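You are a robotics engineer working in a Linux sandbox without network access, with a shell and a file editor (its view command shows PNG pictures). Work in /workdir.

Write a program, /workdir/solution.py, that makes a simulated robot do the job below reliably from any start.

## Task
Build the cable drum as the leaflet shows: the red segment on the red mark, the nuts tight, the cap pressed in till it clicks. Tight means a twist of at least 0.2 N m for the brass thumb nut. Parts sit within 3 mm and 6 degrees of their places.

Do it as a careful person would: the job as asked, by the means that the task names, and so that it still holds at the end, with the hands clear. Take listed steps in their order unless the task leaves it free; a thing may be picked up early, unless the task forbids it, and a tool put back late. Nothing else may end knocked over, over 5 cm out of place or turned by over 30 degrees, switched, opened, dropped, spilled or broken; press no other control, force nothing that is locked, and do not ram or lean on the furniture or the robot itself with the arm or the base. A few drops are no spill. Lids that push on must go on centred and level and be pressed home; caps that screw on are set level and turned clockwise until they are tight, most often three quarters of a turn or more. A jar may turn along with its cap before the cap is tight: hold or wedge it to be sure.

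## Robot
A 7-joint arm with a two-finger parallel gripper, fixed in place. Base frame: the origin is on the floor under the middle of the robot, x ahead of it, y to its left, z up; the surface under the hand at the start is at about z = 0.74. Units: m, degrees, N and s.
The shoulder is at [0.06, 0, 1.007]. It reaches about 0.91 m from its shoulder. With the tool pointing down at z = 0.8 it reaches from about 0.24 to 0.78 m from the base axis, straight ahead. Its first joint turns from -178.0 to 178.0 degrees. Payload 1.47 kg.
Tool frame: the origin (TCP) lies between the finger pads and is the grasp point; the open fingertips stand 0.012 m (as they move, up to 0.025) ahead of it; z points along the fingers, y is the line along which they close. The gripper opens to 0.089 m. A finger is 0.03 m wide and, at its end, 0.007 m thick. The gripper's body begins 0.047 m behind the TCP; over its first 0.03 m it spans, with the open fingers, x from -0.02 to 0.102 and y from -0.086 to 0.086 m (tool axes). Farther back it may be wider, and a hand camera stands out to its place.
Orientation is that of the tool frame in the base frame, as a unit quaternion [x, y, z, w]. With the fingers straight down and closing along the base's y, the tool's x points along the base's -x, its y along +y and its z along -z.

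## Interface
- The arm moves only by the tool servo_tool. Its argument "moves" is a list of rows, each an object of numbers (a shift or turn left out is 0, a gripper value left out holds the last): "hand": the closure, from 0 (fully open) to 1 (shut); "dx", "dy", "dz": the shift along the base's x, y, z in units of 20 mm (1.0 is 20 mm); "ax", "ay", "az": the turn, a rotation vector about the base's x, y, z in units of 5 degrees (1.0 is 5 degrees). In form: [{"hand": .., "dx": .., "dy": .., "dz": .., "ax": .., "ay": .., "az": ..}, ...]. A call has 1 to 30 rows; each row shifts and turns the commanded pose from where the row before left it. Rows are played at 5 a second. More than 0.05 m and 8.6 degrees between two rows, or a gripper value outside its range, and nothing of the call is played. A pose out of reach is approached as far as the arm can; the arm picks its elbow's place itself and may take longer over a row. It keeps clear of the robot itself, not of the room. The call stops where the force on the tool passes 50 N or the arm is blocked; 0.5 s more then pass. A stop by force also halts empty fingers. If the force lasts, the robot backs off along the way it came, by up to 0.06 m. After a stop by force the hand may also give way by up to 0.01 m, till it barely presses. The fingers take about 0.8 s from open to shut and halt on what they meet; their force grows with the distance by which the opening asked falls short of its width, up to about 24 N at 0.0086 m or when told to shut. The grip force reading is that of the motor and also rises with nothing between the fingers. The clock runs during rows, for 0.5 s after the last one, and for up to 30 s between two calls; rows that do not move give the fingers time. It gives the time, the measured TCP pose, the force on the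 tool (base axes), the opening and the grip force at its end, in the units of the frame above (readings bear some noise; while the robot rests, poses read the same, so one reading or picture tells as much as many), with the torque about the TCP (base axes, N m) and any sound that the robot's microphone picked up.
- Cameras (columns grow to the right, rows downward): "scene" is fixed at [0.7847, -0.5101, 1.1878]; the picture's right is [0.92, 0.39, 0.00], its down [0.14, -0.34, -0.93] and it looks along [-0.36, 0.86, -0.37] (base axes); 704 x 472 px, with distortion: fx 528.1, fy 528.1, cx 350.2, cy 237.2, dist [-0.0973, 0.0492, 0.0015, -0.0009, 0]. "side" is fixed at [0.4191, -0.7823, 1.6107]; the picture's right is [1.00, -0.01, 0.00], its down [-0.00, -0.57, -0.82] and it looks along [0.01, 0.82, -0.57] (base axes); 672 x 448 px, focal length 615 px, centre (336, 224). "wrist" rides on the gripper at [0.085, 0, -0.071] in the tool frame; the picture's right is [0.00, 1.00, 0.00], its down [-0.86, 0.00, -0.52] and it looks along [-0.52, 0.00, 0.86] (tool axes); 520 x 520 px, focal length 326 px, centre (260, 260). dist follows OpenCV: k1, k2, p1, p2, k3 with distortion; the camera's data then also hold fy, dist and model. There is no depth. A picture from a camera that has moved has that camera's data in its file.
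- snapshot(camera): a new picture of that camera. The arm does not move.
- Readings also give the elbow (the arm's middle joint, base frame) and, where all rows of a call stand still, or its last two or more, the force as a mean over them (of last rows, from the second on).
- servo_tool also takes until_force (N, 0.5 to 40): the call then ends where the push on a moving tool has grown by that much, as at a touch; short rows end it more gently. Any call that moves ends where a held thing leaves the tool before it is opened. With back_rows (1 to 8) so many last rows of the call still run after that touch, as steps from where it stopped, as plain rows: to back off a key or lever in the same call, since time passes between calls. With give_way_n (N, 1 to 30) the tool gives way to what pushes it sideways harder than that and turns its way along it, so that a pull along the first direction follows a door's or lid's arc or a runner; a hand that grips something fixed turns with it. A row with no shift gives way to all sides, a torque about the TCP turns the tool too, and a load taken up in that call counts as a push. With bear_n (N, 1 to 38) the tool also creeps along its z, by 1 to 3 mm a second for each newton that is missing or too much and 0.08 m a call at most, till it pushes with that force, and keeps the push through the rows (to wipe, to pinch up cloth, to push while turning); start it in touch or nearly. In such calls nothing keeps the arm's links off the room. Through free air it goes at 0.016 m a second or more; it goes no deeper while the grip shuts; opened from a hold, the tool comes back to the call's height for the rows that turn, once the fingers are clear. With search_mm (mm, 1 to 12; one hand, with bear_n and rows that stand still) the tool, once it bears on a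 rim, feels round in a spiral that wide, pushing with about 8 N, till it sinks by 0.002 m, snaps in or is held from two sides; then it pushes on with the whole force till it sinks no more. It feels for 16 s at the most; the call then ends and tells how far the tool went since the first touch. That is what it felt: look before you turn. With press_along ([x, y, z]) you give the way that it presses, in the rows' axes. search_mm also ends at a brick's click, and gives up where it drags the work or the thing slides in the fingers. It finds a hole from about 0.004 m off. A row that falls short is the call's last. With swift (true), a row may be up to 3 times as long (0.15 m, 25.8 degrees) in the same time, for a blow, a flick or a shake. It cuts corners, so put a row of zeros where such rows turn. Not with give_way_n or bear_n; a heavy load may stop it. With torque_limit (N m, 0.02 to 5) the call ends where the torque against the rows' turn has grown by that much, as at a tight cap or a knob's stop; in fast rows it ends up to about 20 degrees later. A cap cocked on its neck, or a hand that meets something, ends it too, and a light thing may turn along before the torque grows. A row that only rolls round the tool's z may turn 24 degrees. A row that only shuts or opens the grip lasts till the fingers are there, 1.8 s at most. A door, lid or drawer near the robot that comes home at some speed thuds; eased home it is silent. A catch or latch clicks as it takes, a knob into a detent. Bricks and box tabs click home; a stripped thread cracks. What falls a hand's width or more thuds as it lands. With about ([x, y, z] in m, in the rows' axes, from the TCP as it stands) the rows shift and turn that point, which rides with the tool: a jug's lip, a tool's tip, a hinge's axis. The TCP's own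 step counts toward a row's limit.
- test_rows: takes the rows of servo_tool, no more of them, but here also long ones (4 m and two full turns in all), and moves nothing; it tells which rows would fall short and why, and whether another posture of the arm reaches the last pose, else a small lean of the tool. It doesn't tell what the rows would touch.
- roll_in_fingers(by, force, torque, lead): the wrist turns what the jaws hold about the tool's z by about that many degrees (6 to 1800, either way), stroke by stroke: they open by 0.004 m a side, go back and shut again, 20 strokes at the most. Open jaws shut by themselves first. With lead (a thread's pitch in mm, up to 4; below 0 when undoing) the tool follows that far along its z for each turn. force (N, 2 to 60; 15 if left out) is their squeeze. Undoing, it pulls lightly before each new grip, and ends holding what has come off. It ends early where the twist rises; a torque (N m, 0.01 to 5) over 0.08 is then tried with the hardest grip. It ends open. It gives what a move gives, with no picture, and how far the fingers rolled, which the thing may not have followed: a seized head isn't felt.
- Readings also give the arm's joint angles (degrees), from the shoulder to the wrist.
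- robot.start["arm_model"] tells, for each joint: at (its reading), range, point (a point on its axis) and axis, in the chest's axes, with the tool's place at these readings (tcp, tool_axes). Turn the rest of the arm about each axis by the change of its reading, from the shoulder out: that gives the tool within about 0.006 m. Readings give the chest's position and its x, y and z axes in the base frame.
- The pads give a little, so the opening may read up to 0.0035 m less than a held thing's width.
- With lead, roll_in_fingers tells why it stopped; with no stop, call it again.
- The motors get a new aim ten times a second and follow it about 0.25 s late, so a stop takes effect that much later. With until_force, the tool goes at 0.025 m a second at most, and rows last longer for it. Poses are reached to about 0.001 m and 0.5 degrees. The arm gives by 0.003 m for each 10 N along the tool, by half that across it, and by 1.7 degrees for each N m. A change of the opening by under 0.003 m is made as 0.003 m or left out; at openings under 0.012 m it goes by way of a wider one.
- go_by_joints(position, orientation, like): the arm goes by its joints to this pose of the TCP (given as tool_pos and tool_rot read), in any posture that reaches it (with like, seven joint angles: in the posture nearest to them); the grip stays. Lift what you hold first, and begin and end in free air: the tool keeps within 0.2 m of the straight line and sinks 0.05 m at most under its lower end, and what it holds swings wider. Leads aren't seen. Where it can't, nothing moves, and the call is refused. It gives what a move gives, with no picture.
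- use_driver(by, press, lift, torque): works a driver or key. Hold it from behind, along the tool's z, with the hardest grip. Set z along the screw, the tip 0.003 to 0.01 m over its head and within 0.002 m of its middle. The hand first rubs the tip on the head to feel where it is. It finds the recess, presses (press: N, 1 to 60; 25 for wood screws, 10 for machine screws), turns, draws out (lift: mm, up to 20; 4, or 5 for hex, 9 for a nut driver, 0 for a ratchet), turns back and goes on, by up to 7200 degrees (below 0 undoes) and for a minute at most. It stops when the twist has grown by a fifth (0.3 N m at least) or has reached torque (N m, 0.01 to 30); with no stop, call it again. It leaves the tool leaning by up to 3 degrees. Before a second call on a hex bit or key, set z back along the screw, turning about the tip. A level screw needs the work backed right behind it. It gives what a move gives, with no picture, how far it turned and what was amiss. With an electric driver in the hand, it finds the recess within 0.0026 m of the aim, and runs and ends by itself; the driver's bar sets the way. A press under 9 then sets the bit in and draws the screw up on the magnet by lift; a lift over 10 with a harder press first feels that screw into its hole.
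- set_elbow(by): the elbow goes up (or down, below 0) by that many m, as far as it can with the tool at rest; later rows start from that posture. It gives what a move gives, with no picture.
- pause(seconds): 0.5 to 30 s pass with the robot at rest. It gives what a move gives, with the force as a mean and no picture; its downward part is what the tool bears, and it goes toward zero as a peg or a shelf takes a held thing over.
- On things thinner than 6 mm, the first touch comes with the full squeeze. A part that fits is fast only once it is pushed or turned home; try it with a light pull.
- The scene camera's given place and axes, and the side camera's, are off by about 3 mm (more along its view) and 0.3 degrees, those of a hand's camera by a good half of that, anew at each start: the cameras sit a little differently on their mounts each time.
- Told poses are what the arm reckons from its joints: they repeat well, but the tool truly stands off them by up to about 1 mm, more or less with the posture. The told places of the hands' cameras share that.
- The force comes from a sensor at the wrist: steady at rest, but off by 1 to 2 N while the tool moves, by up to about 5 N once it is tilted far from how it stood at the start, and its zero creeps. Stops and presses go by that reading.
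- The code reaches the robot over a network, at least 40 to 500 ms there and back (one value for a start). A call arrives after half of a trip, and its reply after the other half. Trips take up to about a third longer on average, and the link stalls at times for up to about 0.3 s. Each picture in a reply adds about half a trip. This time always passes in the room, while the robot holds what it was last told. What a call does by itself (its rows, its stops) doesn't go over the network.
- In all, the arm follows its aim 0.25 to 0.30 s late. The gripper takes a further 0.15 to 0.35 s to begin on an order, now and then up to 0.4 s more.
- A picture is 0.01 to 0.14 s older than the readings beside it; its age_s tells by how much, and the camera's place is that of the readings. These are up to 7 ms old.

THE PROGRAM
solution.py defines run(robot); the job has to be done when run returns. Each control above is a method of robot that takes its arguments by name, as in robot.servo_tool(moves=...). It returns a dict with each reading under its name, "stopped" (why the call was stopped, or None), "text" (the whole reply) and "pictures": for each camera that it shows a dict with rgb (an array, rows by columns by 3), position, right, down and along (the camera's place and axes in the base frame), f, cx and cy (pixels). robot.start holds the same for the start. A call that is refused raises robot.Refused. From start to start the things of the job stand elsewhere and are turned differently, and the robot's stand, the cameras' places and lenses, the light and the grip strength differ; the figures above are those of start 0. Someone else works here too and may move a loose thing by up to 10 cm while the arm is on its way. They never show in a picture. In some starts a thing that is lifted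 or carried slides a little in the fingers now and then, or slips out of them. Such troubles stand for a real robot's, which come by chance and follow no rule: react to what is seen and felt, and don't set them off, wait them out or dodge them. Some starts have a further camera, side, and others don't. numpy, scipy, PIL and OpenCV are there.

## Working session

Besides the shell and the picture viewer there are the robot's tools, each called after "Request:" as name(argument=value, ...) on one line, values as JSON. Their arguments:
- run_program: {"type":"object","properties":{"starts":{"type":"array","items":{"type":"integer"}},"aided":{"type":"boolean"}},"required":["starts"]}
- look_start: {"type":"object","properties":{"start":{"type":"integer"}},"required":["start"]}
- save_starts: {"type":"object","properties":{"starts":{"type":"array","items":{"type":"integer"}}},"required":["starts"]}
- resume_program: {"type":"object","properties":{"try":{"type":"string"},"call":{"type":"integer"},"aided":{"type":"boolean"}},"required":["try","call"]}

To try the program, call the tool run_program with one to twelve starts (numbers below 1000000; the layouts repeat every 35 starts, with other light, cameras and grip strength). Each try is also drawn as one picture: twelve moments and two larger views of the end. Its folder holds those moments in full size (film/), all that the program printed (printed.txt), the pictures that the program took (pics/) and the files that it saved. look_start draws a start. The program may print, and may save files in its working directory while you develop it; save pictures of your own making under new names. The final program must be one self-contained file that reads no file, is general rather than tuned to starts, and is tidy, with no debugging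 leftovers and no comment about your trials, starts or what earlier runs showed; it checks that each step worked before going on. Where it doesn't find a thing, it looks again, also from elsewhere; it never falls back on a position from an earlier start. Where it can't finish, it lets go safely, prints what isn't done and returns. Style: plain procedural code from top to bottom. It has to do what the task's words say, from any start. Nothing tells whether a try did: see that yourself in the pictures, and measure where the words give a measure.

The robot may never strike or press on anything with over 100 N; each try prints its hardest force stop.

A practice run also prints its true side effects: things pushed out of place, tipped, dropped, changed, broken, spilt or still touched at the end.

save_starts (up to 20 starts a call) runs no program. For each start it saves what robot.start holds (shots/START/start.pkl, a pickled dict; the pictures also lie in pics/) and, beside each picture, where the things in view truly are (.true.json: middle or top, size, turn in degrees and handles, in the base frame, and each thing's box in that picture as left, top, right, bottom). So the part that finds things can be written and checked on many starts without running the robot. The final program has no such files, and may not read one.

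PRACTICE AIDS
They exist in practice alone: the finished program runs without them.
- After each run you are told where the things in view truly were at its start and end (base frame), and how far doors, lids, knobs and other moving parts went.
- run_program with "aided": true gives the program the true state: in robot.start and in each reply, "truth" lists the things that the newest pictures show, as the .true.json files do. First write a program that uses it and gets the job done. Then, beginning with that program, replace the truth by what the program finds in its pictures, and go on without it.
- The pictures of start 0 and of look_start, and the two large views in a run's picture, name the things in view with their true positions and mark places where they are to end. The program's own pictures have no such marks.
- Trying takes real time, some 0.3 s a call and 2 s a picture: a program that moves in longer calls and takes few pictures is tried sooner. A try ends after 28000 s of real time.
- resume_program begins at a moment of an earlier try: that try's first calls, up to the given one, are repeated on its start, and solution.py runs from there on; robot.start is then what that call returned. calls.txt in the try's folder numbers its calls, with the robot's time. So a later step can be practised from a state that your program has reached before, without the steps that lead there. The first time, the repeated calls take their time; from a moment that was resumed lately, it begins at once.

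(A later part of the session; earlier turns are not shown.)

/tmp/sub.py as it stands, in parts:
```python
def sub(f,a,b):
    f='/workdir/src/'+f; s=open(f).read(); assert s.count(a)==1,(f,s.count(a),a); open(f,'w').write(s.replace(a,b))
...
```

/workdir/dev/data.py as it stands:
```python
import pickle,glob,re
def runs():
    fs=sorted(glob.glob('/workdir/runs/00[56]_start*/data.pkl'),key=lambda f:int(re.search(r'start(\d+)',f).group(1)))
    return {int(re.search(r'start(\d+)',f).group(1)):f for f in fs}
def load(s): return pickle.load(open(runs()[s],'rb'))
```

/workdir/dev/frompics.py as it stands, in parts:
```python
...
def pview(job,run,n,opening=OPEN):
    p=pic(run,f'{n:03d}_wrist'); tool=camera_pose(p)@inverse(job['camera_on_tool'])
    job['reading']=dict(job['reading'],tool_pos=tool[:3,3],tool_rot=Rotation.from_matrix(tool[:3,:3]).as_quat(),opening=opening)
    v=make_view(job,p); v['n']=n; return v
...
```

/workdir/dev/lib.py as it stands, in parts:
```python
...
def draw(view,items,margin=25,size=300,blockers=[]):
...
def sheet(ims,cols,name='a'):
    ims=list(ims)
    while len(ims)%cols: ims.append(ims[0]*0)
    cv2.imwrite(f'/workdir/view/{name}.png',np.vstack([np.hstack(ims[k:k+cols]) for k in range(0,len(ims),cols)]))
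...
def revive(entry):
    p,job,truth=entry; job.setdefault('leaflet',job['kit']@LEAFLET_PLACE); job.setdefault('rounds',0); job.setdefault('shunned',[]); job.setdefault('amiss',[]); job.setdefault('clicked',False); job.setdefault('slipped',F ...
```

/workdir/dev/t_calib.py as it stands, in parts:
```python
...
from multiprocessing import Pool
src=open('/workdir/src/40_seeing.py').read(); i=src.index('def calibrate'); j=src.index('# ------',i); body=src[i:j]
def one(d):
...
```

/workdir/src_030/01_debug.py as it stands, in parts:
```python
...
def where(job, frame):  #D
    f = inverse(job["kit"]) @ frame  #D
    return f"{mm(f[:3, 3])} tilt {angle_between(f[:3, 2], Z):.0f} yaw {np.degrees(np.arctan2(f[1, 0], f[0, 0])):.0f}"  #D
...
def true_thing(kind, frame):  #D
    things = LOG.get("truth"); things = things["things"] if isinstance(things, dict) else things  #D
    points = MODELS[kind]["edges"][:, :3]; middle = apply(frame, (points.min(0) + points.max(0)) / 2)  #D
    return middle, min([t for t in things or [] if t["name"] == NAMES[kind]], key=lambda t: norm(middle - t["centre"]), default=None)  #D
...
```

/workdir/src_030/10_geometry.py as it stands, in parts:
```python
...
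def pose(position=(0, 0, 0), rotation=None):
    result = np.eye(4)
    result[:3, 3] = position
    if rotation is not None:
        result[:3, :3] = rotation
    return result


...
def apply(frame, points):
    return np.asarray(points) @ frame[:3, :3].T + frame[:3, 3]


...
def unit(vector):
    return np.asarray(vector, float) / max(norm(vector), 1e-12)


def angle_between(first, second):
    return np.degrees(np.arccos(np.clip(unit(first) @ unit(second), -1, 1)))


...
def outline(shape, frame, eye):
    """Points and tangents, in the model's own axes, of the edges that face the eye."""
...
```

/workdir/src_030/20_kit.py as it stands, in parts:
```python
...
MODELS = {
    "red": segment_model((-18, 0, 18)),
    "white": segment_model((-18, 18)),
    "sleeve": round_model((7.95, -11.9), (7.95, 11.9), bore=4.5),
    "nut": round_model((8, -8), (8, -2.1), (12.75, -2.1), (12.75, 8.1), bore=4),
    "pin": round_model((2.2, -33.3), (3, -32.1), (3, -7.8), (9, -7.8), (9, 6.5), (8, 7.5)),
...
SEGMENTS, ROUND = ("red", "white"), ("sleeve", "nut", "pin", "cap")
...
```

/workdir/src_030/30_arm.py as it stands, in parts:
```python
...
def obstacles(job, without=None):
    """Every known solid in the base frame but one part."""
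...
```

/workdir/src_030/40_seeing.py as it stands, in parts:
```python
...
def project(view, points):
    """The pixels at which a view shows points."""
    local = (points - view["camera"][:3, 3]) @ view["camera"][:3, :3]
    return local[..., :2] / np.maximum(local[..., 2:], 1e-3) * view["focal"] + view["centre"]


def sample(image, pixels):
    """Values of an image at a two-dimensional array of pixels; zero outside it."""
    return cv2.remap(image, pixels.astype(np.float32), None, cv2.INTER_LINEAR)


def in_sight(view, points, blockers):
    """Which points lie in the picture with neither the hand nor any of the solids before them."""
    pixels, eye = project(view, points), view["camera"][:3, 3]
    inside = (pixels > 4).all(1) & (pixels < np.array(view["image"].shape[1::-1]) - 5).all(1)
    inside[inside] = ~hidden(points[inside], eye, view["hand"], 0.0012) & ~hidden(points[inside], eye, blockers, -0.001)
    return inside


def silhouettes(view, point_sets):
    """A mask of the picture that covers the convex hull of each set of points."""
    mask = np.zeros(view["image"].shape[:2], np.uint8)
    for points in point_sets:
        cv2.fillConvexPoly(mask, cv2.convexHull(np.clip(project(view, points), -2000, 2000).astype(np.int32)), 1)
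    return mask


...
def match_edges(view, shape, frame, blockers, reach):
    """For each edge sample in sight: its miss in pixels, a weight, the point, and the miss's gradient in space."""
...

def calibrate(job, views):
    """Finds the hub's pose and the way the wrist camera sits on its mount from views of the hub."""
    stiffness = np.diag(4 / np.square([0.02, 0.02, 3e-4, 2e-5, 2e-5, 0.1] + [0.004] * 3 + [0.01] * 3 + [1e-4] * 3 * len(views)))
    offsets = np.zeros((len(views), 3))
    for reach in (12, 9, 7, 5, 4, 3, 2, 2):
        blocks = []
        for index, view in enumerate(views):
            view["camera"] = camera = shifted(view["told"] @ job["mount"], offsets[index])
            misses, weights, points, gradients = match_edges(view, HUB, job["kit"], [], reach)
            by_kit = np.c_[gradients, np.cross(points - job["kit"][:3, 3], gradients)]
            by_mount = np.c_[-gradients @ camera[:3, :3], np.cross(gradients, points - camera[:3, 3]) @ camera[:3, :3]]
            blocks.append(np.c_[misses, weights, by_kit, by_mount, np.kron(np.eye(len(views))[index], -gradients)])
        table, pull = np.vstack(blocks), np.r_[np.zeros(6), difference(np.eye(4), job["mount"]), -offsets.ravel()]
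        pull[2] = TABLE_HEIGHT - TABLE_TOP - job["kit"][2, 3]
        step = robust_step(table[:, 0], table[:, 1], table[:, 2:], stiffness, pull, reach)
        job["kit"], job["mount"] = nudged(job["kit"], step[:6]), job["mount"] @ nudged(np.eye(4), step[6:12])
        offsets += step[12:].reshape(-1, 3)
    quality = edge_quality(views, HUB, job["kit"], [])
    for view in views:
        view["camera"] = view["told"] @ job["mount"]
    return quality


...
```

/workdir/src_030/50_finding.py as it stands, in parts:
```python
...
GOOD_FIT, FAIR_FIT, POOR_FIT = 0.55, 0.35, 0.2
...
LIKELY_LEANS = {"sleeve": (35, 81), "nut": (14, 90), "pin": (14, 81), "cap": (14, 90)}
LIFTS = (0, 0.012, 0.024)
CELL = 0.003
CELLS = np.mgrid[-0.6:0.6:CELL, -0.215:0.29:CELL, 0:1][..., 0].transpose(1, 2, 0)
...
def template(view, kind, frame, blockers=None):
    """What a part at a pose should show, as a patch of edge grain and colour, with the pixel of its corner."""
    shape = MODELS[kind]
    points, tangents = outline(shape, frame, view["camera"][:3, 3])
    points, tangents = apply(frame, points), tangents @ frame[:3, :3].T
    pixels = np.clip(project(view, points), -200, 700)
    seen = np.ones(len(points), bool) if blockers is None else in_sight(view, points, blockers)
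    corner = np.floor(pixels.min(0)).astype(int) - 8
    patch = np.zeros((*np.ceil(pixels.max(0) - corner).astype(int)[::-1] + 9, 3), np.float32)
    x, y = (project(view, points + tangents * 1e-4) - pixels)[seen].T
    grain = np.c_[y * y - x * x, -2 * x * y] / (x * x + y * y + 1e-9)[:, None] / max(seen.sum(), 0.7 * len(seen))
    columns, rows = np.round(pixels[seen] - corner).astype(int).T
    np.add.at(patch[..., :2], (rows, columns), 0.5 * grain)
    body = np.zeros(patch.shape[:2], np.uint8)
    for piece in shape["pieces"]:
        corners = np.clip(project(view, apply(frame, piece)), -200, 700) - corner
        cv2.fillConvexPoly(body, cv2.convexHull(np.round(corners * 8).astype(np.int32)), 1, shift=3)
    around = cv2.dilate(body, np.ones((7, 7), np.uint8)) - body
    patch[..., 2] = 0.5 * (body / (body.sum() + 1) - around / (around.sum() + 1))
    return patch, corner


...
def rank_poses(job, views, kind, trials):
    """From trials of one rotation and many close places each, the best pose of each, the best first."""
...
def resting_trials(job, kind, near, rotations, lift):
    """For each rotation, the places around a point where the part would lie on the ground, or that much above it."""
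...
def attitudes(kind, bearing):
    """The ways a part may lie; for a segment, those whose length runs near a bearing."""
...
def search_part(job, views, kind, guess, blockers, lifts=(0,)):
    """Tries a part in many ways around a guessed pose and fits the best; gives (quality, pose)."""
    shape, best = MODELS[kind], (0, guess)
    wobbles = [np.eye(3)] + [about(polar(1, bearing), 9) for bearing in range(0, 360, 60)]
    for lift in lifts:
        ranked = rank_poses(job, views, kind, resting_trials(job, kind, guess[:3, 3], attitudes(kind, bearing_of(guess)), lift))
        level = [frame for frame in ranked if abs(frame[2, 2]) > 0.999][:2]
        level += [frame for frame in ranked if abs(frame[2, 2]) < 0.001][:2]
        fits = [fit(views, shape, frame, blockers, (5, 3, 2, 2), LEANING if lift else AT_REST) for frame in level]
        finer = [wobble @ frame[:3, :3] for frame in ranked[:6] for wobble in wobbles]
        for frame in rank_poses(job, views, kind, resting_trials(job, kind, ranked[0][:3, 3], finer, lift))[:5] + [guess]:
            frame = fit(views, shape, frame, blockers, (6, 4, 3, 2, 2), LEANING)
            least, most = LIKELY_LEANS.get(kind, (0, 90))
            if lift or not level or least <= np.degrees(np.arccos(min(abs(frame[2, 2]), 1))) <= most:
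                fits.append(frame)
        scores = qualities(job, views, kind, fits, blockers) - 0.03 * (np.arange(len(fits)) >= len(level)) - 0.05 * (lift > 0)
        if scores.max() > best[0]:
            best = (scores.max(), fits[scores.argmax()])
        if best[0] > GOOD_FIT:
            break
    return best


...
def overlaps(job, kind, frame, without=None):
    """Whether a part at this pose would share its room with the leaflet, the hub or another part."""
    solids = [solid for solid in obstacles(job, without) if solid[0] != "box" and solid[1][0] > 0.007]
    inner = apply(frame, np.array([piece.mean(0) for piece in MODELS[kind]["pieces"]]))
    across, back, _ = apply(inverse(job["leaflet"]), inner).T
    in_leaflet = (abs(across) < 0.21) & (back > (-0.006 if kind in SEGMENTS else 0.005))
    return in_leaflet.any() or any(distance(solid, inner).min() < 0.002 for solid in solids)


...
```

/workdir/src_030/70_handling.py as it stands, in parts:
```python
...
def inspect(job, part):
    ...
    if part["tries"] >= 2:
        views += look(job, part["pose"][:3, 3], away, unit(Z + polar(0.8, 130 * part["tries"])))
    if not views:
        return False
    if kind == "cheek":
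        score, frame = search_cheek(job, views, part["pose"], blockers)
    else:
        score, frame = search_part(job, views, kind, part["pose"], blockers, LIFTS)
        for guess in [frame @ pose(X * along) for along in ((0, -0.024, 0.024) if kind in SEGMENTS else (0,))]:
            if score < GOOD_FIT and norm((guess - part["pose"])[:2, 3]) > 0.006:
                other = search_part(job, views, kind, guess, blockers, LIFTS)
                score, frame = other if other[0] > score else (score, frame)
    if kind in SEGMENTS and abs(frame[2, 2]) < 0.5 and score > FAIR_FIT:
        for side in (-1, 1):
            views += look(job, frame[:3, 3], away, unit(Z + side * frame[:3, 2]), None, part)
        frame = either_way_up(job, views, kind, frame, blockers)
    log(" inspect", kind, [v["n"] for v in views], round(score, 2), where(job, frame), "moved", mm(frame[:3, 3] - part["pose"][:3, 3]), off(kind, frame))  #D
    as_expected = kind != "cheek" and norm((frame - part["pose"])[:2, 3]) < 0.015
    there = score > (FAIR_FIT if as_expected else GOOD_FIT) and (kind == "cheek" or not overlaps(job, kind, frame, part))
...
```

```bash
cd /workdir && cat > dev/t_contour.py <<'EOF'
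# all fits of search_part on saved inspections, with their measures -> /tmp/fits_*.pkl
exec(open('/workdir/dev/frompics.py').read())
def contour(views,kind,frame,blockers):
    out=[]
    for view in views:
        misses,weights,points,_=match_edges(view,MODELS[kind],frame,blockers,3)
        if not len(points): continue
        body=silhouettes(view,[apply(frame,piece) for piece in MODELS[kind]['pieces']])
        outer=sample(cv2.erode(body,np.ones((3,3),np.uint8)).astype(np.float32),project(view,points)[:,None]-0.5)[:,0]<0.5
        out.append(np.c_[misses,weights,outer])
    return np.vstack(out) if out else np.zeros((0,3))
REC=[]
_q=qualities
def qualities(job,views,kind,frames,blockers):
    r=_q(job,views,kind,frames,blockers)
    for f,s in zip(frames,r): REC.append((f,s,contour(views,kind,f,blockers)))
    return r
def one(job,V,kind,guess,blockers):
    REC.clear(); s,f=search_part(job,V,kind,guess,blockers,(0,)); return s,f,list(REC)
if __name__=='__main__':
  k=int(sys.argv[1]); out=[]
  if k==0:
    job=pickle.load(open('/tmp/job648324.pkl','rb')); run='031_start648324'
    for ns,p in (((644,647),(-.168,-.058)),((669,671,673),(-.166,-.07)),((686,688,690),(-.169,-.071)),((712,715,718),(-.168,-.073)),((669,671),(-.166,-.07)),((686,688),(-.169,-.071)),((712,715),(-.168,-.073))):
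        V=[pview(job,run,n) for n in ns]; s,f,rec=one(job,V,'cap',job['kit']@pose((*p,.015)),obstacles(job))
        out.append((run,'cap',ns,s,f,rec,dict(tilt=68,centre=None)))
  for file in sorted(glob.glob('/workdir/dev/cases/*.pkl'))[k::2]:
    for run,kind,ns,score,entries in pickle.load(open(file,'rb')):
        if score<0.35 or run=='028_start122': continue
        V=[]
        for e in entries: job,v=revive(e); V.append(v)
        eye=V[0]['camera']; ray=eye[:3,:3]@unit((0,-0.1,1))
        part=min([p for p in job['parts'] if p['kind']==kind and not p['built']],key=lambda p:norm(np.cross(p['pose'][:3,3]-eye[:3,3],ray)))
        s,f,rec=one(job,V,kind,part['pose'],obstacles(job,part))
        out.append((run,kind,ns,s,f,rec,true_thing(kind,f)[1]))
  pickle.dump(out,open(f'/tmp/fits_{k}.pkl','wb'))
EOF
export OMP_NUM_THREADS=1; time (python3 dev/t_contour.py 0 & python3 dev/t_contour.py 1; wait)
```

```text
real	3m49.675s
user	6m54.541s
sys	0m0.585s
```

```bash
cd /workdir && cat > dev/t_contour2.py <<'EOF'
exec(open('/workdir/dev/lib.py').read())
F=sum((pickle.load(open(f,'rb')) for f in sorted(glob.glob('/tmp/fits_*.pkl'))),[])
def err(kind,f,t):
    tilt=angle_between(f[:3,2],Z); fold=(lambda a:min(a,180-a)) if kind=='sleeve' else (lambda a:a)
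    P=MODELS[kind]['edges'][:,:3]; mid=apply(f,(P.min(0)+P.max(0))/2)
    return abs(fold(tilt)-fold(t['tilt'])), 0 if t['centre'] is None else norm(mid-t['centre'])*1e3
def cq(c,sig,wi=0): 
    w=np.where(c[:,2]>0,1,wi); return (w*c[:,1]*np.exp(-(c[:,0]/sig)**2)).sum()/(w.sum()+5)
def level(f): return abs(f[2,2])>.9995 or abs(f[2,2])<.02
print(len(F))
for sig,wi,gain in [(1,0,0),(1,0,.3),(1,0,.6),(1,0,1),(.7,0,.6),(1.5,0,.6),(1,.3,.6),(1,1,.6),(.7,1,.6)]:
    M={}
    for run,kind,ns,s,f,rec,t in F:
        if t is None: continue
        E=np.array([err(kind,g,t) for g,_,_ in rec]); merit=np.array([q+gain*cq(c,sig,wi)-.03*(not level(g)) for g,q,c in rec])
        good=(E[:,0]<8)&(E[:,1]<3.5); bad=(E[:,0]>12)|(E[:,1]>5)
        M.setdefault(kind,[]).append(((merit[good].max(initial=0)-merit[bad].max(initial=0))/(1+gain*.7),run[:3]+run[9:],ns[0],t['tilt']))
    print(sig,wi,gain)
    for kind,m in M.items(): print('   ',kind,' '.join(f'{a:.2f}({r},{n},{t})' for a,r,n,t in sorted(m)[:6]))
EOF
python3 dev/t_contour2.py
```

```text
357
1 0 0
    cap -0.55(031648324,644,68) -0.53(031648324,669,68) -0.53(031648324,669,68) -0.49(031648324,686,68) -0.49(031648324,712,68) -0.49(031648324,686,68)
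    sleeve 0.08(02476,49,0) 0.10(0215,64,90) 0.11(02263,57,0) 0.23(02473,67,90) 0.26(02390,56,0) 0.26(029194,85,0)
    nut -0.36(02487,86,0) 0.01(030122,86,90) 0.07(028131,85,90) 0.07(02381,87,65) 0.10(02393,81,90) 0.11(02487,77,180)
    pin 0.07(030228,123,0) 0.07(02470,87,0) 0.09(02498,118,91) 0.09(028139,124,0) 0.11(02381,102,0) 0.11(02483,86,0)
1 0 0.3
    cap -0.54(031648324,644,68) -0.53(031648324,669,68) -0.51(031648324,669,68) -0.49(031648324,712,68) -0.48(031648324,686,68) -0.47(031648324,686,68)
    sleeve 0.11(0215,64,90) 0.14(02476,49,0) 0.19(02263,57,0) 0.30(02393,61,0) 0.30(028135,72,0) 0.31(02473,67,90)
    nut -0.42(02487,86,0) 0.07(030122,86,90) 0.16(02393,81,90) 0.17(030122,78,180) 0.17(02381,87,65) 0.19(02487,77,180)
    pin 0.10(02470,87,0) 0.10(030228,123,0) 0.11(02381,102,0) 0.11(028139,124,0) 0.14(02483,86,0) 0.15(028106,111,0)
1 0 0.6
    cap -0.54(031648324,644,68) -0.53(031648324,669,68) -0.51(031648324,669,68) -0.49(031648324,712,68) -0.49(031648324,686,68) -0.47(031648324,686,68)
    sleeve 0.11(0215,64,90) 0.19(02476,49,0) 0.24(02263,57,0) 0.30(02393,61,0) 0.31(028135,72,0) 0.32(024103,51,0)
    nut -0.46(02487,86,0) 0.10(030122,86,90) 0.20(02393,81,90) 0.21(030122,78,180) 0.23(02381,87,65) 0.24(02487,77,180)
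    pin 0.11(02381,102,0) 0.11(02470,87,0) 0.12(030228,123,0) 0.13(028139,124,0) 0.15(028106,111,0) 0.16(028126,100,0)
1 0 1
    cap -0.54(031648324,644,68) -0.53(031648324,669,68) -0.50(031648324,669,68) -0.50(031648324,712,68) -0.49(031648324,686,68) -0.47(031648324,686,68)
    sleeve 0.12(0215,64,90) 0.24(02476,49,0) 0.30(02263,57,0) 0.30(02393,61,0) 0.31(024103,51,0) 0.32(02390,51,0)
    nut -0.50(02487,86,0) 0.12(030122,86,90) 0.24(02393,81,90) 0.24(030122,78,180) 0.28(02381,87,65) 0.28(028135,89,0)
    pin 0.11(02381,102,0) 0.13(02470,87,0) 0.14(030228,123,0) 0.15(028139,124,0) 0.15(028106,111,0) 0.15(028126,100,0)
0.7 0 0.6
    cap -0.50(031648324,644,68) -0.49(031648324,669,68) -0.47(031648324,669,68) -0.46(031648324,712,68) -0.46(031648324,686,68) -0.43(031648324,686,68)
    sleeve 0.10(0215,64,90) 0.18(02476,49,0) 0.22(02263,57,0) 0.27(02393,61,0) 0.29(02390,51,0) 0.29(028135,79,0)
    nut -0.41(02487,86,0) 0.10(030122,86,90) 0.18(02393,81,90) 0.20(030122,78,180) 0.21(02487,77,180) 0.22(02381,87,65)
    pin 0.10(02381,102,0) 0.11(02470,87,0) 0.13(030228,123,0) 0.13(028139,124,0) 0.13(028106,111,0) 0.15(028126,100,0)
1.5 0 0.6
    cap -0.59(031648324,644,68) -0.58(031648324,669,68) -0.55(031648324,669,68) -0.53(031648324,712,68) -0.52(031648324,686,68) -0.51(031648324,686,68)
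    sleeve 0.14(0215,64,90) 0.19(02476,49,0) 0.25(02263,57,0) 0.32(028135,72,0) 0.33(024103,51,0) 0.34(02393,61,0)
    nut -0.53(02487,86,0) 0.09(030122,86,90) 0.21(030122,78,180) 0.22(02393,81,90) 0.23(02381,87,65) 0.25(029194,100,55)
    pin 0.10(02470,87,0) 0.11(030228,123,0) 0.13(028139,124,0) 0.13(02381,102,0) 0.14(02483,86,0) 0.16(028126,100,0)
1 0.3 0.6
    cap -0.53(031648324,644,68) -0.52(031648324,669,68) -0.50(031648324,669,68) -0.48(031648324,712,68) -0.48(031648324,686,68) -0.45(031648324,686,68)
    sleeve 0.11(0215,64,90) 0.18(02476,49,0) 0.24(02263,57,0) 0.33(02393,61,0) 0.33(028135,72,0) 0.34(030122,58,90)
    nut -0.41(02487,86,0) 0.11(030122,86,90) 0.18(02393,81,90) 0.19(030122,78,180) 0.22(02487,77,180) 0.23(02381,87,65)
    pin 0.11(02470,87,0) 0.11(030228,123,0) 0.12(028139,124,0) 0.12(02381,102,0) 0.15(02483,86,0) 0.16(028126,100,0)
1 1 0.6
    cap -0.52(031648324,644,68) -0.51(031648324,669,68) -0.49(031648324,669,68) -0.47(031648324,712,68) -0.46(031648324,686,68) -0.45(031648324,686,68)
    sleeve 0.10(0215,64,90) 0.17(02476,49,0) 0.23(02263,57,0) 0.31(02473,67,90) 0.34(030122,58,90) 0.34(02478,69,0)
    nut -0.38(02487,86,0) 0.13(030122,86,90) 0.15(02393,81,90) 0.18(030122,78,180) 0.20(02487,77,180) 0.23(02381,91,90)
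    pin 0.09(028139,124,0) 0.10(02470,87,0) 0.10(030228,123,0) 0.14(02483,86,0) 0.15(02381,102,0) 0.16(028126,100,0)
0.7 1 0.6
    cap -0.48(031648324,644,68) -0.47(031648324,669,68) -0.46(031648324,669,68) -0.44(031648324,712,68) -0.43(031648324,686,68) -0.42(031648324,686,68)
    sleeve 0.09(0215,64,90) 0.15(02476,49,0) 0.22(02263,57,0) 0.29(02473,67,90) 0.31(02478,69,0) 0.32(02393,61,0)
    nut -0.34(02487,86,0) 0.13(030122,86,90) 0.14(02393,81,90) 0.17(030122,78,180) 0.18(02487,77,180) 0.21(02381,91,90)
    pin 0.09(02470,87,0) 0.09(028139,124,0) 0.10(030228,123,0) 0.13(02381,102,0) 0.14(02483,86,0) 0.15(028126,100,0)
```

```bash
cd /workdir && cat > dev/x_template.py <<'EOF'
INNER=float(os.environ.get('INNER',0.25))
def template(view, kind, frame, blockers=None):
    shape = MODELS[kind]
    points, tangents = outline(shape, frame, view["camera"][:3, 3])
    points, tangents = apply(frame, points), tangents @ frame[:3, :3].T
    pixels = np.clip(project(view, points), -200, 700)
    seen = np.ones(len(points), bool) if blockers is None else in_sight(view, points, blockers)
    corner = np.floor(pixels.min(0)).astype(int) - 8
    patch = np.zeros((*np.ceil(pixels.max(0) - corner).astype(int)[::-1] + 9, 3), np.float32)
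    body = np.zeros(patch.shape[:2], np.uint8)
    for piece in shape["pieces"]:
        corners = np.clip(project(view, apply(frame, piece)), -200, 700) - corner
        cv2.fillConvexPoly(body, cv2.convexHull(np.round(corners * 8).astype(np.int32)), 1, shift=3)
    around = cv2.dilate(body, np.ones((7, 7), np.uint8)) - body
    patch[..., 2] = 0.5 * (body / (body.sum() + 1) - around / (around.sum() + 1))
    columns, rows = np.round(pixels - corner).astype(int).T
    weights = np.where(cv2.erode(body, np.ones((3, 3), np.uint8))[rows, columns], INNER if kind in ROUND else 1, 1)
    weights = weights * seen / max(weights @ seen, 0.7 * weights.sum())
    x, y = (project(view, points + tangents * 1e-4) - pixels).T
    np.add.at(patch[..., :2], (rows, columns), np.c_[y * y - x * x, -2 * x * y] * (0.5 * weights / (x * x + y * y + 1e-9))[:, None])
    return patch, corner
EOF
cat > /tmp/c.py <<'EOF'
exec(open('/workdir/dev/frompics.py').read()); exec(open('/workdir/dev/x_template.py').read())
job=pickle.load(open('/tmp/job648324.pkl','rb')); run='031_start648324'
for INNER in (1,0.4,0.2,0):
  print(INNER)
  for ns,p in (((644,647),(-.168,-.058)),((669,671,673),(-.166,-.07)),((686,688,690),(-.169,-.071)),((712,715,718),(-.168,-.073)),((669,671),(-.166,-.07)),((686,688),(-.169,-.071)),((712,715),(-.168,-.073))):
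    V=[pview(job,run,n) for n in ns]; g=job['kit']@pose((*p,.015))
    R=rank_poses(job,V,'cap',resting_trials(job,'cap',g[:3,3],attitudes('cap',0),0))
    s,f=search_part(job,V,'cap',g,obstacles(job))
    print('  ',ns,[round(angle_between(r[:3,2],Z)) for r in R[:14]],round(s,2),where(job,f))
EOF
python3 /tmp/c.py
```

```text
1
   (644, 647) [25, 25, 0, 52, 25, 25, 70, 52, 25, 52, 52, 25, 52, 155] 0.55 [-168.1 -58.1 15.0] tilt 0 yaw 45
   (669, 671, 673) [25, 25, 25, 52, 52, 25, 52, 52, 0, 52, 25, 155, 130, 52] 0.53 [-166.1 -70.4 17.3] tilt 19 yaw 100
   (686, 688, 690) [0, 25, 25, 155, 70, 25, 25, 25, 52, 155, 155, 52, 25, 25] 0.49 [-169.1 -71.2 15.0] tilt 0 yaw 45
   (712, 715, 718) [52, 70, 0, 25, 25, 52, 155, 52, 25, 25, 25, 25, 25, 25] 0.51 [-168.0 -73.2 17.7] tilt 61 yaw -15
   (669, 671) [25, 25, 25, 52, 25, 0, 25, 52, 155, 52, 25, 52, 155, 130] 0.53 [-167.2 -69.9 15.0] tilt 0 yaw 45
   (686, 688) [155, 25, 0, 25, 155, 25, 52, 70, 25, 52, 130, 52, 25, 155] 0.49 [-167.6 -71.7 18.5] tilt 35 yaw 93
   (712, 715) [25, 25, 155, 0, 25, 155, 52, 25, 25, 52, 25, 52, 130, 52] 0.49 [-166.4 -69.7 15.0] tilt 0 yaw 45
0.4
   (644, 647) [70, 25, 52, 25, 25, 0, 25, 52, 52, 25, 52, 155, 52, 155] 0.56 [-167.5 -62.3 17.0] tilt 69 yaw 9
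   (669, 671, 673) [52, 25, 25, 25, 52, 52, 52, 25, 0, 130, 52, 25, 155, 52] 0.55 [-166.1 -70.4 17.3] tilt 19 yaw 100
   (686, 688, 690) [70, 0, 25, 155, 25, 25, 25, 155, 25, 52, 25, 25, 155, 52] 0.51 [-169.1 -71.2 15.0] tilt 0 yaw 45
   (712, 715, 718) [52, 70, 52, 0, 25, 25, 155, 25, 52, 25, 25, 155, 25, 25] 0.56 [-168.0 -73.2 17.7] tilt 61 yaw -15
   (669, 671) [52, 25, 25, 25, 25, 0, 52, 25, 52, 155, 25, 52, 130, 70] 0.56 [-166.1 -71.8 18.0] tilt 50 yaw 28
   (686, 688) [70, 155, 25, 155, 52, 0, 52, 25, 25, 52, 52, 25, 130, 52] 0.53 [-169.6 -74.7 17.9] tilt 69 yaw -15
   (712, 715) [52, 25, 70, 155, 25, 52, 155, 25, 52, 25, 25, 52, 0, 130] 0.52 [-167.9 -73.6 18.2] tilt 70 yaw -14
0.2
   (644, 647) [70, 52, 25, 25, 52, 25, 25, 0, 52, 25, 155, 155, 52, 130] 0.59 [-167.5 -62.3 17.1] tilt 69 yaw 8
   (669, 671, 673) [52, 25, 25, 25, 52, 52, 52, 130, 25, 0, 130, 155, 25, 52] 0.57 [-165.4 -73.4 17.4] tilt 67 yaw 20
   (686, 688, 690) [70, 155, 25, 0, 25, 25, 155, 25, 25, 25, 52, 25, 130, 155] 0.53 [-169.7 -74.8 17.2] tilt 70 yaw -12
   (712, 715, 718) [52, 70, 52, 25, 0, 155, 25, 155, 25, 155, 52, 25, 25, 155] 0.58 [-168.0 -73.2 17.7] tilt 61 yaw -15
   (669, 671) [52, 25, 25, 25, 25, 52, 70, 0, 130, 25, 155, 52, 52, 52] 0.58 [-165.5 -73.7 17.5] tilt 69 yaw 18
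   (686, 688) [70, 52, 52, 25, 155, 25, 155, 0, 52, 25, 52, 155, 25, 130] 0.56 [-169.6 -74.7 17.9] tilt 69 yaw -15
   (712, 715) [52, 70, 52, 25, 25, 155, 25, 155, 25, 52, 130, 25, 52, 155] 0.55 [-167.9 -73.6 18.2] tilt 70 yaw -14
0
   (644, 647) [70, 52, 52, 25, 25, 130, 155, 155, 25, 155, 52, 130, 130, 25] 0.62 [-167.5 -62.3 17.1] tilt 69 yaw 8
   (669, 671, 673) [52, 25, 130, 130, 52, 25, 52, 25, 52, 130, 130, 70, 155, 70] 0.61 [-165.4 -73.4 17.4] tilt 67 yaw 20
   (686, 688, 690) [70, 155, 25, 25, 0, 155, 25, 25, 110, 130, 25, 155, 155, 25] 0.56 [-169.7 -74.8 17.2] tilt 70 yaw -12
   (712, 715, 718) [52, 70, 52, 155, 155, 155, 25, 155, 25, 25, 130, 0, 25, 52] 0.6 [-168.0 -73.7 17.2] tilt 68 yaw -18
   (669, 671) [52, 70, 25, 25, 130, 70, 155, 25, 52, 155, 130, 52, 155, 130] 0.62 [-165.5 -73.7 17.5] tilt 69 yaw 18
   (686, 688) [70, 52, 52, 155, 25, 25, 155, 155, 0, 155, 110, 52, 25, 155] 0.59 [-169.6 -74.7 17.9] tilt 69 yaw -15
   (712, 715) [70, 52, 52, 25, 25, 25, 155, 25, 110, 130, 155, 155, 155, 155] 0.58 [-167.9 -73.6 18.2] tilt 70 yaw -14
```

```bash
cd /workdir && sed -i "s#^exec(open('/workdir/dev/frompics.py').read())#exec(open('/workdir/dev/frompics.py').read()); exec(open('/workdir/dev/x_template.py').read())#" dev/t_contour.py && mkdir -p /tmp/old && cp /tmp/fits_*.pkl /tmp/old/ && export OMP_NUM_THREADS=1 INNER=0.15; (python3 dev/t_contour.py 0 & python3 dev/t_contour.py 1; wait); sed -i 's/for sig,wi,gain in .*/for sig,wi,gain in [(1,0,0),(1,0,.6),(1,0,1),(1,.3,.6),(1,1,.6),(1,1,1)]:/' dev/t_contour2.py; cat >> dev/t_contour2.py <<'EOF'
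G=sum((pickle.load(open(f,'rb')) for f in sorted(glob.glob('/tmp/old/fits_*.pkl'))),[])
for kind in ROUND: print(kind,[np.percentile([e[3] for e in D if e[1]==kind],[0,5,50,95]) for D in (G,F)])
EOF
python3 dev/t_contour2.py
```

```text
357
1 0 0
    cap -0.02(02476,93,0) 0.01(031648324,669,68) 0.01(031648324,669,68) 0.02(031648324,686,68) 0.04(031648324,644,68) 0.06(031648324,712,68)
    sleeve 0.04(02476,49,0) 0.12(0215,64,90) 0.19(02390,56,0) 0.21(02379,63,0) 0.21(029194,85,0) 0.22(029124,63,0)
    nut -0.51(02487,86,0) 0.02(030122,86,90) 0.03(02381,87,65) 0.04(029194,100,55) 0.06(029124,78,55) 0.07(02381,91,90)
    pin 0.01(02473,110,91) 0.04(02381,102,0) 0.06(030228,123,0) 0.08(02476,88,0) 0.09(0215,102,91) 0.09(02483,86,0)
1 0 0.6
    cap -0.07(02476,93,0) 0.16(031648324,669,68) 0.19(031648324,644,68) 0.20(031648324,686,68) 0.21(031648324,712,68) 0.22(031648324,669,68)
    sleeve 0.14(0215,64,90) 0.19(02476,49,0) 0.26(02393,61,0) 0.26(028135,72,0) 0.26(02390,51,0) 0.27(024103,51,0)
    nut -0.56(02487,86,0) 0.09(030122,86,90) 0.11(029170,90,0) 0.16(02381,87,65) 0.20(029193,83,66) 0.21(029194,100,55)
    pin 0.06(02381,102,0) 0.06(02473,110,91) 0.12(030228,123,0) 0.12(0215,102,91) 0.13(02476,88,0) 0.16(029159,148,0)
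1 0 1
    cap -0.09(02476,93,0) 0.21(031648324,669,68) 0.24(031648324,644,68) 0.25(02381,110,0) 0.26(031648324,686,68) 0.26(031648324,712,68)
    sleeve 0.15(0215,64,90) 0.25(02476,49,0) 0.27(02393,61,0) 0.27(02390,51,0) 0.27(024103,51,0) 0.28(028135,72,0)
    nut -0.58(02487,86,0) 0.11(030122,86,90) 0.13(029170,90,0) 0.21(02381,87,65) 0.21(030122,81,0) 0.23(030122,91,0)
    pin 0.07(02381,102,0) 0.09(02473,110,91) 0.14(030228,123,0) 0.14(0215,102,91) 0.15(02476,88,0) 0.18(029159,148,0)
1 0.3 0.6
    cap -0.05(02476,93,0) 0.13(031648324,669,68) 0.16(031648324,644,68) 0.18(031648324,686,68) 0.18(031648324,669,68) 0.19(031648324,712,68)
    sleeve 0.15(0215,64,90) 0.17(02476,49,0) 0.28(028135,72,0) 0.28(02393,61,0) 0.29(02390,51,0) 0.30(024103,51,0)
    nut -0.51(02487,86,0) 0.08(030122,86,90) 0.14(029170,90,0) 0.17(02381,87,65) 0.20(02393,81,90) 0.22(029193,83,66)
    pin 0.07(02473,110,91) 0.08(02381,102,0) 0.11(030228,123,0) 0.12(0215,102,91) 0.14(02476,88,0) 0.15(029159,148,0)
1 1 0.6
    cap -0.02(02476,93,0) 0.08(031648324,669,68) 0.12(031648324,644,68) 0.14(031648324,669,68) 0.14(031648324,686,68) 0.16(031648324,712,68)
    sleeve 0.15(0215,64,90) 0.16(02476,49,0) 0.31(028135,72,0) 0.32(02393,61,0) 0.32(02478,69,0) 0.33(02487,57,0)
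    nut -0.46(02487,86,0) 0.08(030122,86,90) 0.17(02393,81,90) 0.18(029170,90,0) 0.19(02381,87,65) 0.20(02381,91,90)
    pin 0.09(02473,110,91) 0.10(030228,123,0) 0.10(02381,102,0) 0.11(0215,102,91) 0.14(029159,148,0) 0.14(02476,88,0)
1 1 1
    cap -0.02(02476,93,0) 0.11(031648324,669,68) 0.16(031648324,644,68) 0.19(031648324,712,68) 0.19(031648324,669,68) 0.19(031648324,686,68)
    sleeve 0.16(0215,64,90) 0.20(02476,49,0) 0.33(02478,69,0) 0.33(029170,58,0) 0.35(02393,61,0) 0.35(028135,72,0)
    nut -0.45(02487,86,0) 0.10(030122,86,90) 0.20(02393,81,90) 0.22(029170,90,0) 0.24(030122,78,180) 0.26(02381,87,65)
    pin 0.11(030228,123,0) 0.12(02381,102,0) 0.12(0215,102,91) 0.12(02473,110,91) 0.15(029159,148,0) 0.17(02476,88,0)
sleeve [array([0.356, 0.474, 0.604, 0.674]), array([0.347, 0.474, 0.589, 0.655])]
nut [array([0.357, 0.501, 0.647, 0.69 ]), array([0.429, 0.512, 0.638, 0.701])]
pin [array([0.525, 0.53 , 0.687, 0.767]), array([0.535, 0.543, 0.708, 0.793])]
cap [array([0.49 , 0.497, 0.658, 0.717]), array([0.535, 0.568, 0.694, 0.748])]
```

```bash
cd /workdir && cat > dev/t_contour3.py <<'EOF'
exec(open('/workdir/dev/t_contour2.py').read().split("print(len(F))")[0])
ims=[]
for a in sys.argv[1:]:
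    r,n=a.split(':'); n=int(n)
    run,kind,ns,s,f,rec,t=[e for e in F if e[0]==r and e[2][0]==n][0]
    C=[c for c in pickle.load(open(f'/workdir/dev/cases/{run}.pkl','rb')) if c[2][0]==n][0]
    V=[]
    for e in C[4]: job,v=revive(e); V.append(v)
    print(a,t,C[3])
    for g,q,c in rec: print('  ',where(job,g),round(q,2),round(cq(c,1,0),2),round(cq(c,1,1),2),np.array(err(kind,g,t)))
    merit=[q+.6*cq(c,1,1) for g,q,c in rec]
    for g in (rec[np.argmax(merit)][0],min(rec,key=lambda e:np.dot(err(kind,e[0],t),(1,2)))[0]): ims+=[draw(v,[(MODELS[kind],g)],size=380) for v in V[:2]]
sheet(ims,4)
EOF
python3 dev/t_contour3.py 024_start76:93 024_start87:86
```

```text
024_start76:93 {'name': 'shaft cap', 'centre': [0.632, 0.062, 0.763], 'size': [0.032, 0.032, 0.02], 'yaw': 131.0, 'tilt': 0, 'foot_top_z': [0.753, 0.773]} 0.69
   [269.2 -143.1 15.4] tilt 0 yaw 45 0.71 0.52 0.45 [0.005 1.673]
   [264.7 -140.9 5.1] tilt 180 yaw 45 0.35 0.33 0.21 [179.998   3.802]
   [266.9 -142.4 15.9] tilt 90 yaw -106 0.44 0.38 0.25 [89.992  6.666]
   [267.3 -142.0 15.9] tilt 90 yaw -122 0.44 0.35 0.23 [89.991  6.691]
   [269.8 -143.4 16.3] tilt 18 yaw 48 0.76 0.65 0.46 [18.113  1.476]
024_start87:86 {'name': 'brass thumb nut', 'centre': [0.356, 0.455, 0.761], 'size': [0.026, 0.026, 0.016], 'yaw': 74.0, 'tilt': 0, 'foot_top_z': [0.753, 0.769]} 0.62
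   [-252.9 -116.7 8.0] tilt 0 yaw 45 0.15 0.1 0.12 [ 0.002 10.035]
   [-253.9 -114.3 8.1] tilt 180 yaw 45 0.16 0.11 0.14 [179.999   7.626]
   [-251.4 -111.3 12.7] tilt 90 yaw -139 0.36 0.38 0.31 [89.996  6.666]
   [-252.1 -111.7 12.7] tilt 90 yaw -152 0.33 0.34 0.32 [89.991  6.691]
   [-252.5 -109.9 14.6] tilt 124 yaw -137 0.54 0.48 0.25 [123.786   6.834]
   [-254.4 -110.1 11.0] tilt 46 yaw -177 0.47 0.42 0.32 [45.608  4.099]
   [-253.1 -110.2 14.5] tilt 121 yaw -154 0.52 0.5 0.26 [120.855   6.781]
   [-252.6 -110.1 14.3] tilt 115 yaw -138 0.5 0.42 0.25 [115.39    6.683]
   [-252.5 -109.9 14.4] tilt 123 yaw -141 0.53 0.48 0.25 [123.009   6.696]
   [-252.7 -128.6 14.7] tilt 91 yaw -50 0.03 0.11 0.16 [91.047 22.732]
```

View /workdir/view/a.png

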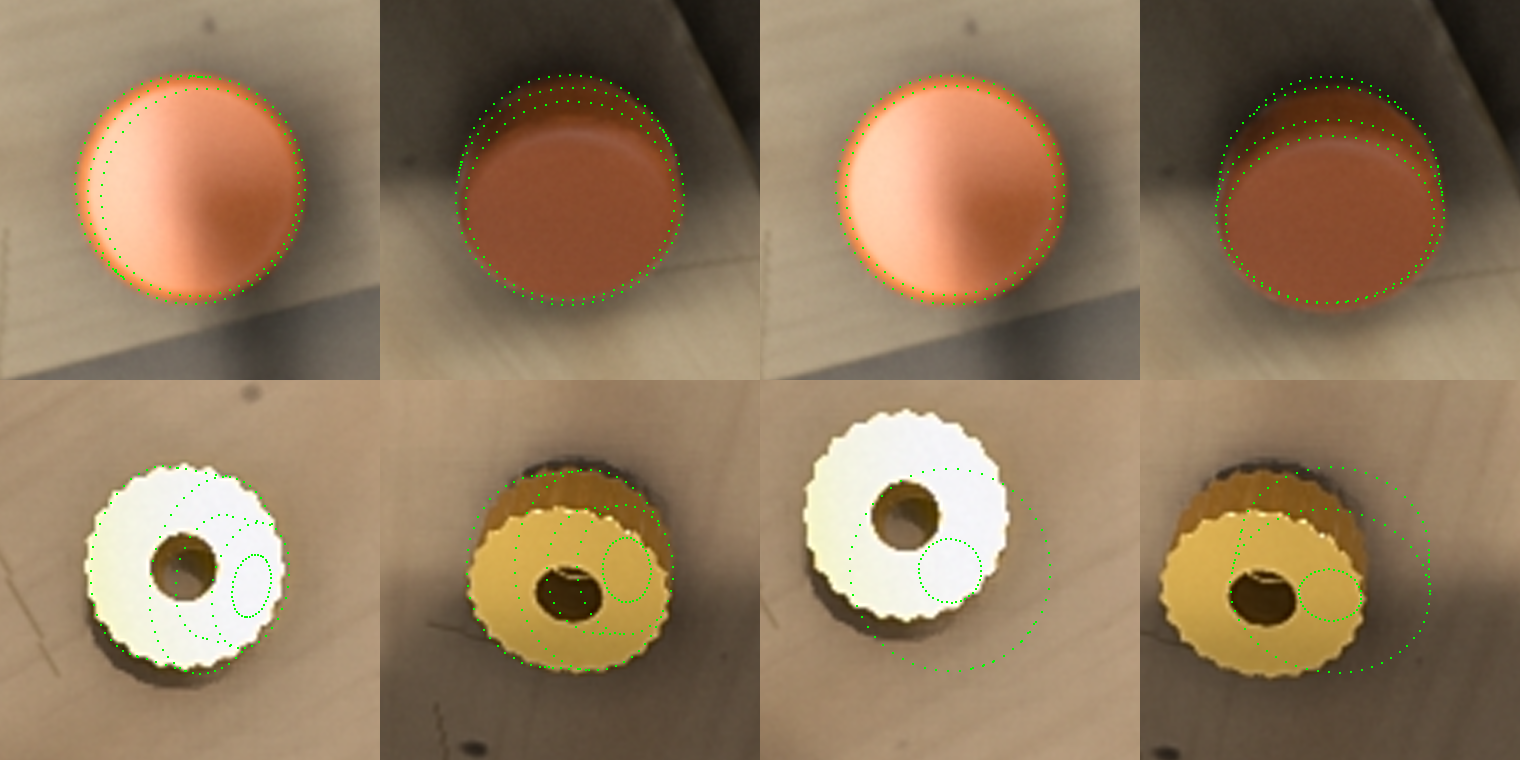

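```bash
cd /workdir && cat dev/sub.py; cat dev/t_grip.py; python3 - <<'EOF'
exec(open('/workdir/dev/sub.py').read())
f='/workdir/src/50_finding.py'
s=open(f).read()
a=s.index('    x, y = (project(view, points + tangents * 1e-4) - pixels)[seen].T')
b=s.index('    body = np.zeros(patch.shape[:2], np.uint8)')
s=s[:a]+s[b:]
s=s.replace('''around / (around.sum() + 1))
    return patch, corner
''','''around / (around.sum() + 1))
    columns, rows = np.round(pixels - corner).astype(int).T
    weights = np.where(cv2.erode(body, np.ones((3, 3), np.uint8))[rows, columns], FAINT_INNER_EDGES.get(kind, 1), 1)
    weights = 0.5 * weights * seen / max(weights @ seen, 0.7 * weights.sum())
    x, y = (project(view, points + tangents * 1e-4) - pixels).T
    np.add.at(patch[..., :2], (rows, columns), np.c_[y * y - x * x, -2 * x * y] * (weights / (x * x + y * y + 1e-9))[:, None])
    return patch, corner
''')
s=s.replace('''LIFTS = (0, 0.012, 0.024)
''','''FAINT_INNER_EDGES = {"cap": 0.15}
LIFTS = (0, 0.012, 0.024)
''')
s=s.replace('''    inner = apply(frame, np.array([piece.mean(0) for piece in MODELS[kind]["pieces"]]))''','''    inner = apply(frame, [piece.mean(0) for piece in MODELS[kind]["pieces"] if np.ptp(piece[:, 2]) > 0.007])''')
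s=s.replace('''    shape, best = MODELS[kind], (0, guess)
''','''    shape, best = MODELS[kind], (0, 0, guess)
''')
s=s.replace('''        scores = qualities(job, views, kind, fits, blockers) - 0.03 * (np.arange(len(fits)) >= len(level)) - 0.05 * (lift > 0)
        if scores.max() > best[0]:
            best = (scores.max(), fits[scores.argmax()])
        if best[0] > GOOD_FIT:
            break
    return best
''','''        doubts = 0.03 * (np.arange(len(fits)) >= len(level)) + 0.05 * (lift > 0)
        scores = merits = qualities(job, views, kind, fits, blockers) - doubts
        if kind in ROUND:
            merits = scores + [exactness(views, shape, frame, blockers) for frame in fits] - doubts
        best = max(best, *zip(merits, scores, fits), key=lambda entry: entry[0])
        if best[1] > GOOD_FIT:
            break
    return best[1:]
''')
open(f,'w').write(s)
f='/workdir/src/40_seeing.py'
s=open(f).read()
s=s.replace('''def calibrate(job, views):''','''def exactness(views, shape, frame, blockers):
    """The share of a model's edges in sight that lie within about a pixel of an edge in the views."""
    misses, weights = np.hstack([match_edges(view, shape, frame, blockers, 3)[:2] for view in views])
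    return weights @ np.exp(-misses ** 2) / (len(misses) + 5)


def calibrate(job, views):''')
open(f,'w').write(s)
f='/workdir/src/70_handling.py'
s=open(f).read()
s=s.replace('''        for guess in [frame @ pose(X * along) for along in ((0, -0.024, 0.024) if kind in SEGMENTS else (0,))]:
            if score < GOOD_FIT and norm((guess - part["pose"])[:2, 3]) > 0.006:
''','''        if kind in ROUND and norm((frame - part["pose"])[:2, 3]) > 0.006:
            score, frame = search_part(job, views, kind, frame, blockers, LIFTS)
        for guess in [frame @ pose(X * along) for along in (0, -0.024, 0.024) if kind in SEGMENTS]:
            if score < GOOD_FIT and norm((guess - part["pose"])[:2, 3]) > 0.006:
''')
open(f,'w').write(s)
EOF
diff -r src_030 src
```

```text
def sub(f,a,b):
    f='/workdir/src/'+f+('' if f.endswith('.py') else '.py'); s=open(f).read(); assert s.count(a)==1,(f,s.count(a),a); open(f,'w').write(s.replace(a,b))
def between(f,a,b,new):
    f='/workdir/src/'+f+('' if f.endswith('.py') else '.py'); s=open(f).read(); i=s.index(a); j=s.index(b,i) if b else len(s); open(f,'w').write(s[:i]+new+s[j:])
# offline test of measure_grip on saved in-hand views
exec(open('/workdir/dev/lib.py').read())
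import re
from multiprocessing import Pool
def errors(kind,frame,axes):
    middle,t=true_thing(kind,frame)
    miss=(t['centre']-middle-Z*0.0003)@axes*1e3
    tilt=angle_between(frame[:3,2],Z); fold=lambda a:min(a,180-a)
    yaw=(t.get('yaw',0)-bearing_of(frame)+90)%180-90 if kind in SEGMENTS or kind=='cheek' else 0
    return np.r_[miss,fold(t['tilt'])-fold(tilt),yaw]
def work(d):
    run=os.path.basename(d); L=open(d+'/log.txt').read(); out=[]
    S=saved(run)
    for n in map(int,re.findall(r'  grip (\d+) ',L)):
        job,v=revive(S[n-1]); kind=job['held']['kind']; axes=v['tool'][:3,:3]
        if v['truth'] is None: continue
        e0=errors(kind,v['tool']@job['grip'],axes); g0=job['grip']
        ok=measure_grip(job,v)
        e1=errors(kind,v['tool']@job['grip'],axes)
        out.append((run,n,kind,e0,e1,ok,edge_quality([v],MODELS[kind],v['tool']@job['grip'],obstacles(job)),difference(job['grip'],g0)))
    return out
if __name__=='__main__':
    D=sorted(sum((glob.glob(f'/workdir/runs/{a}_start*') for a in sys.argv[1:]),[]))
    R=sum(Pool(os.cpu_count()).map(work,D),[])
    pickle.dump(R,open('/tmp/grip.pkl','wb'))
    np.set_printoptions(precision=1)
    for kind in COUNTS:
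        E=np.array([r[4] for r in R if r[2]==kind]); print(kind,len(E),'median',np.median(E,0),'mad',np.median(abs(E-np.median(E,0)),0)*1.5)
    for r in R:
        if r[2]!='cheek' and (max(norm(r[3][:3]),norm(r[4][:3]))>2.5 or max(abs(r[3][3:]).max(),abs(r[4][3:]).max())>2.5 or r[6]<.4): print(r[0],r[1],r[2],r[3],'->',r[4],r[5],round(r[6],2))
diff -r src_030/40_seeing.py src/40_seeing.py
161a162,167
> def exactness(views, shape, frame, blockers):
>     """The share of a model's edges in sight that lie within about a pixel of an edge in the views."""
>     misses, weights = np.hstack([match_edges(view, shape, frame, blockers, 3)[:2] for view in views])
>     return weights @ np.exp(-misses ** 2) / (len(misses) + 5)
> 
> 
diff -r src_030/50_finding.py src/50_finding.py
7a8
> FAINT_INNER_EDGES = {"cap": 0.15}
23,26d23
<     x, y = (project(view, points + tangents * 1e-4) - pixels)[seen].T
<     grain = np.c_[y * y - x * x, -2 * x * y] / (x * x + y * y + 1e-9)[:, None] / max(seen.sum(), 0.7 * len(seen))
<     columns, rows = np.round(pixels[seen] - corner).astype(int).T
<     np.add.at(patch[..., :2], (rows, columns), 0.5 * grain)
32a30,34
>     columns, rows = np.round(pixels - corner).astype(int).T
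>     weights = np.where(cv2.erode(body, np.ones((3, 3), np.uint8))[rows, columns], FAINT_INNER_EDGES.get(kind, 1), 1)
>     weights = 0.5 * weights * seen / max(weights @ seen, 0.7 * weights.sum())
>     x, y = (project(view, points + tangents * 1e-4) - pixels).T
>     np.add.at(patch[..., :2], (rows, columns), np.c_[y * y - x * x, -2 * x * y] * (weights / (x * x + y * y + 1e-9))[:, None])
113c115
<     shape, best = MODELS[kind], (0, guess)
---
>     shape, best = MODELS[kind], (0, 0, guess)
126,129c128,133
<         scores = qualities(job, views, kind, fits, blockers) - 0.03 * (np.arange(len(fits)) >= len(level)) - 0.05 * (lift > 0)
<         if scores.max() > best[0]:
<             best = (scores.max(), fits[scores.argmax()])
<         if best[0] > GOOD_FIT:
---
>         doubts = 0.03 * (np.arange(len(fits)) >= len(level)) + 0.05 * (lift > 0)
>         scores = merits = qualities(job, views, kind, fits, blockers) - doubts
>         if kind in ROUND:
>             merits = scores + [exactness(views, shape, frame, blockers) for frame in fits] - doubts
>         best = max(best, *zip(merits, scores, fits), key=lambda entry: entry[0])
>         if best[1] > GOOD_FIT:
131c135
<     return best
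---
>     return best[1:]
148c152
<     inner = apply(frame, np.array([piece.mean(0) for piece in MODELS[kind]["pieces"]]))
---
>     inner = apply(frame, [piece.mean(0) for piece in MODELS[kind]["pieces"] if np.ptp(piece[:, 2]) > 0.007])
diff -r src_030/70_handling.py src/70_handling.py
30c30,32
<         for guess in [frame @ pose(X * along) for along in ((0, -0.024, 0.024) if kind in SEGMENTS else (0,))]:
---
>         if kind in ROUND and norm((frame - part["pose"])[:2, 3]) > 0.006:
>             score, frame = search_part(job, views, kind, frame, blockers, LIFTS)
>         for guess in [frame @ pose(X * along) for along in (0, -0.024, 0.024) if kind in SEGMENTS]:
```

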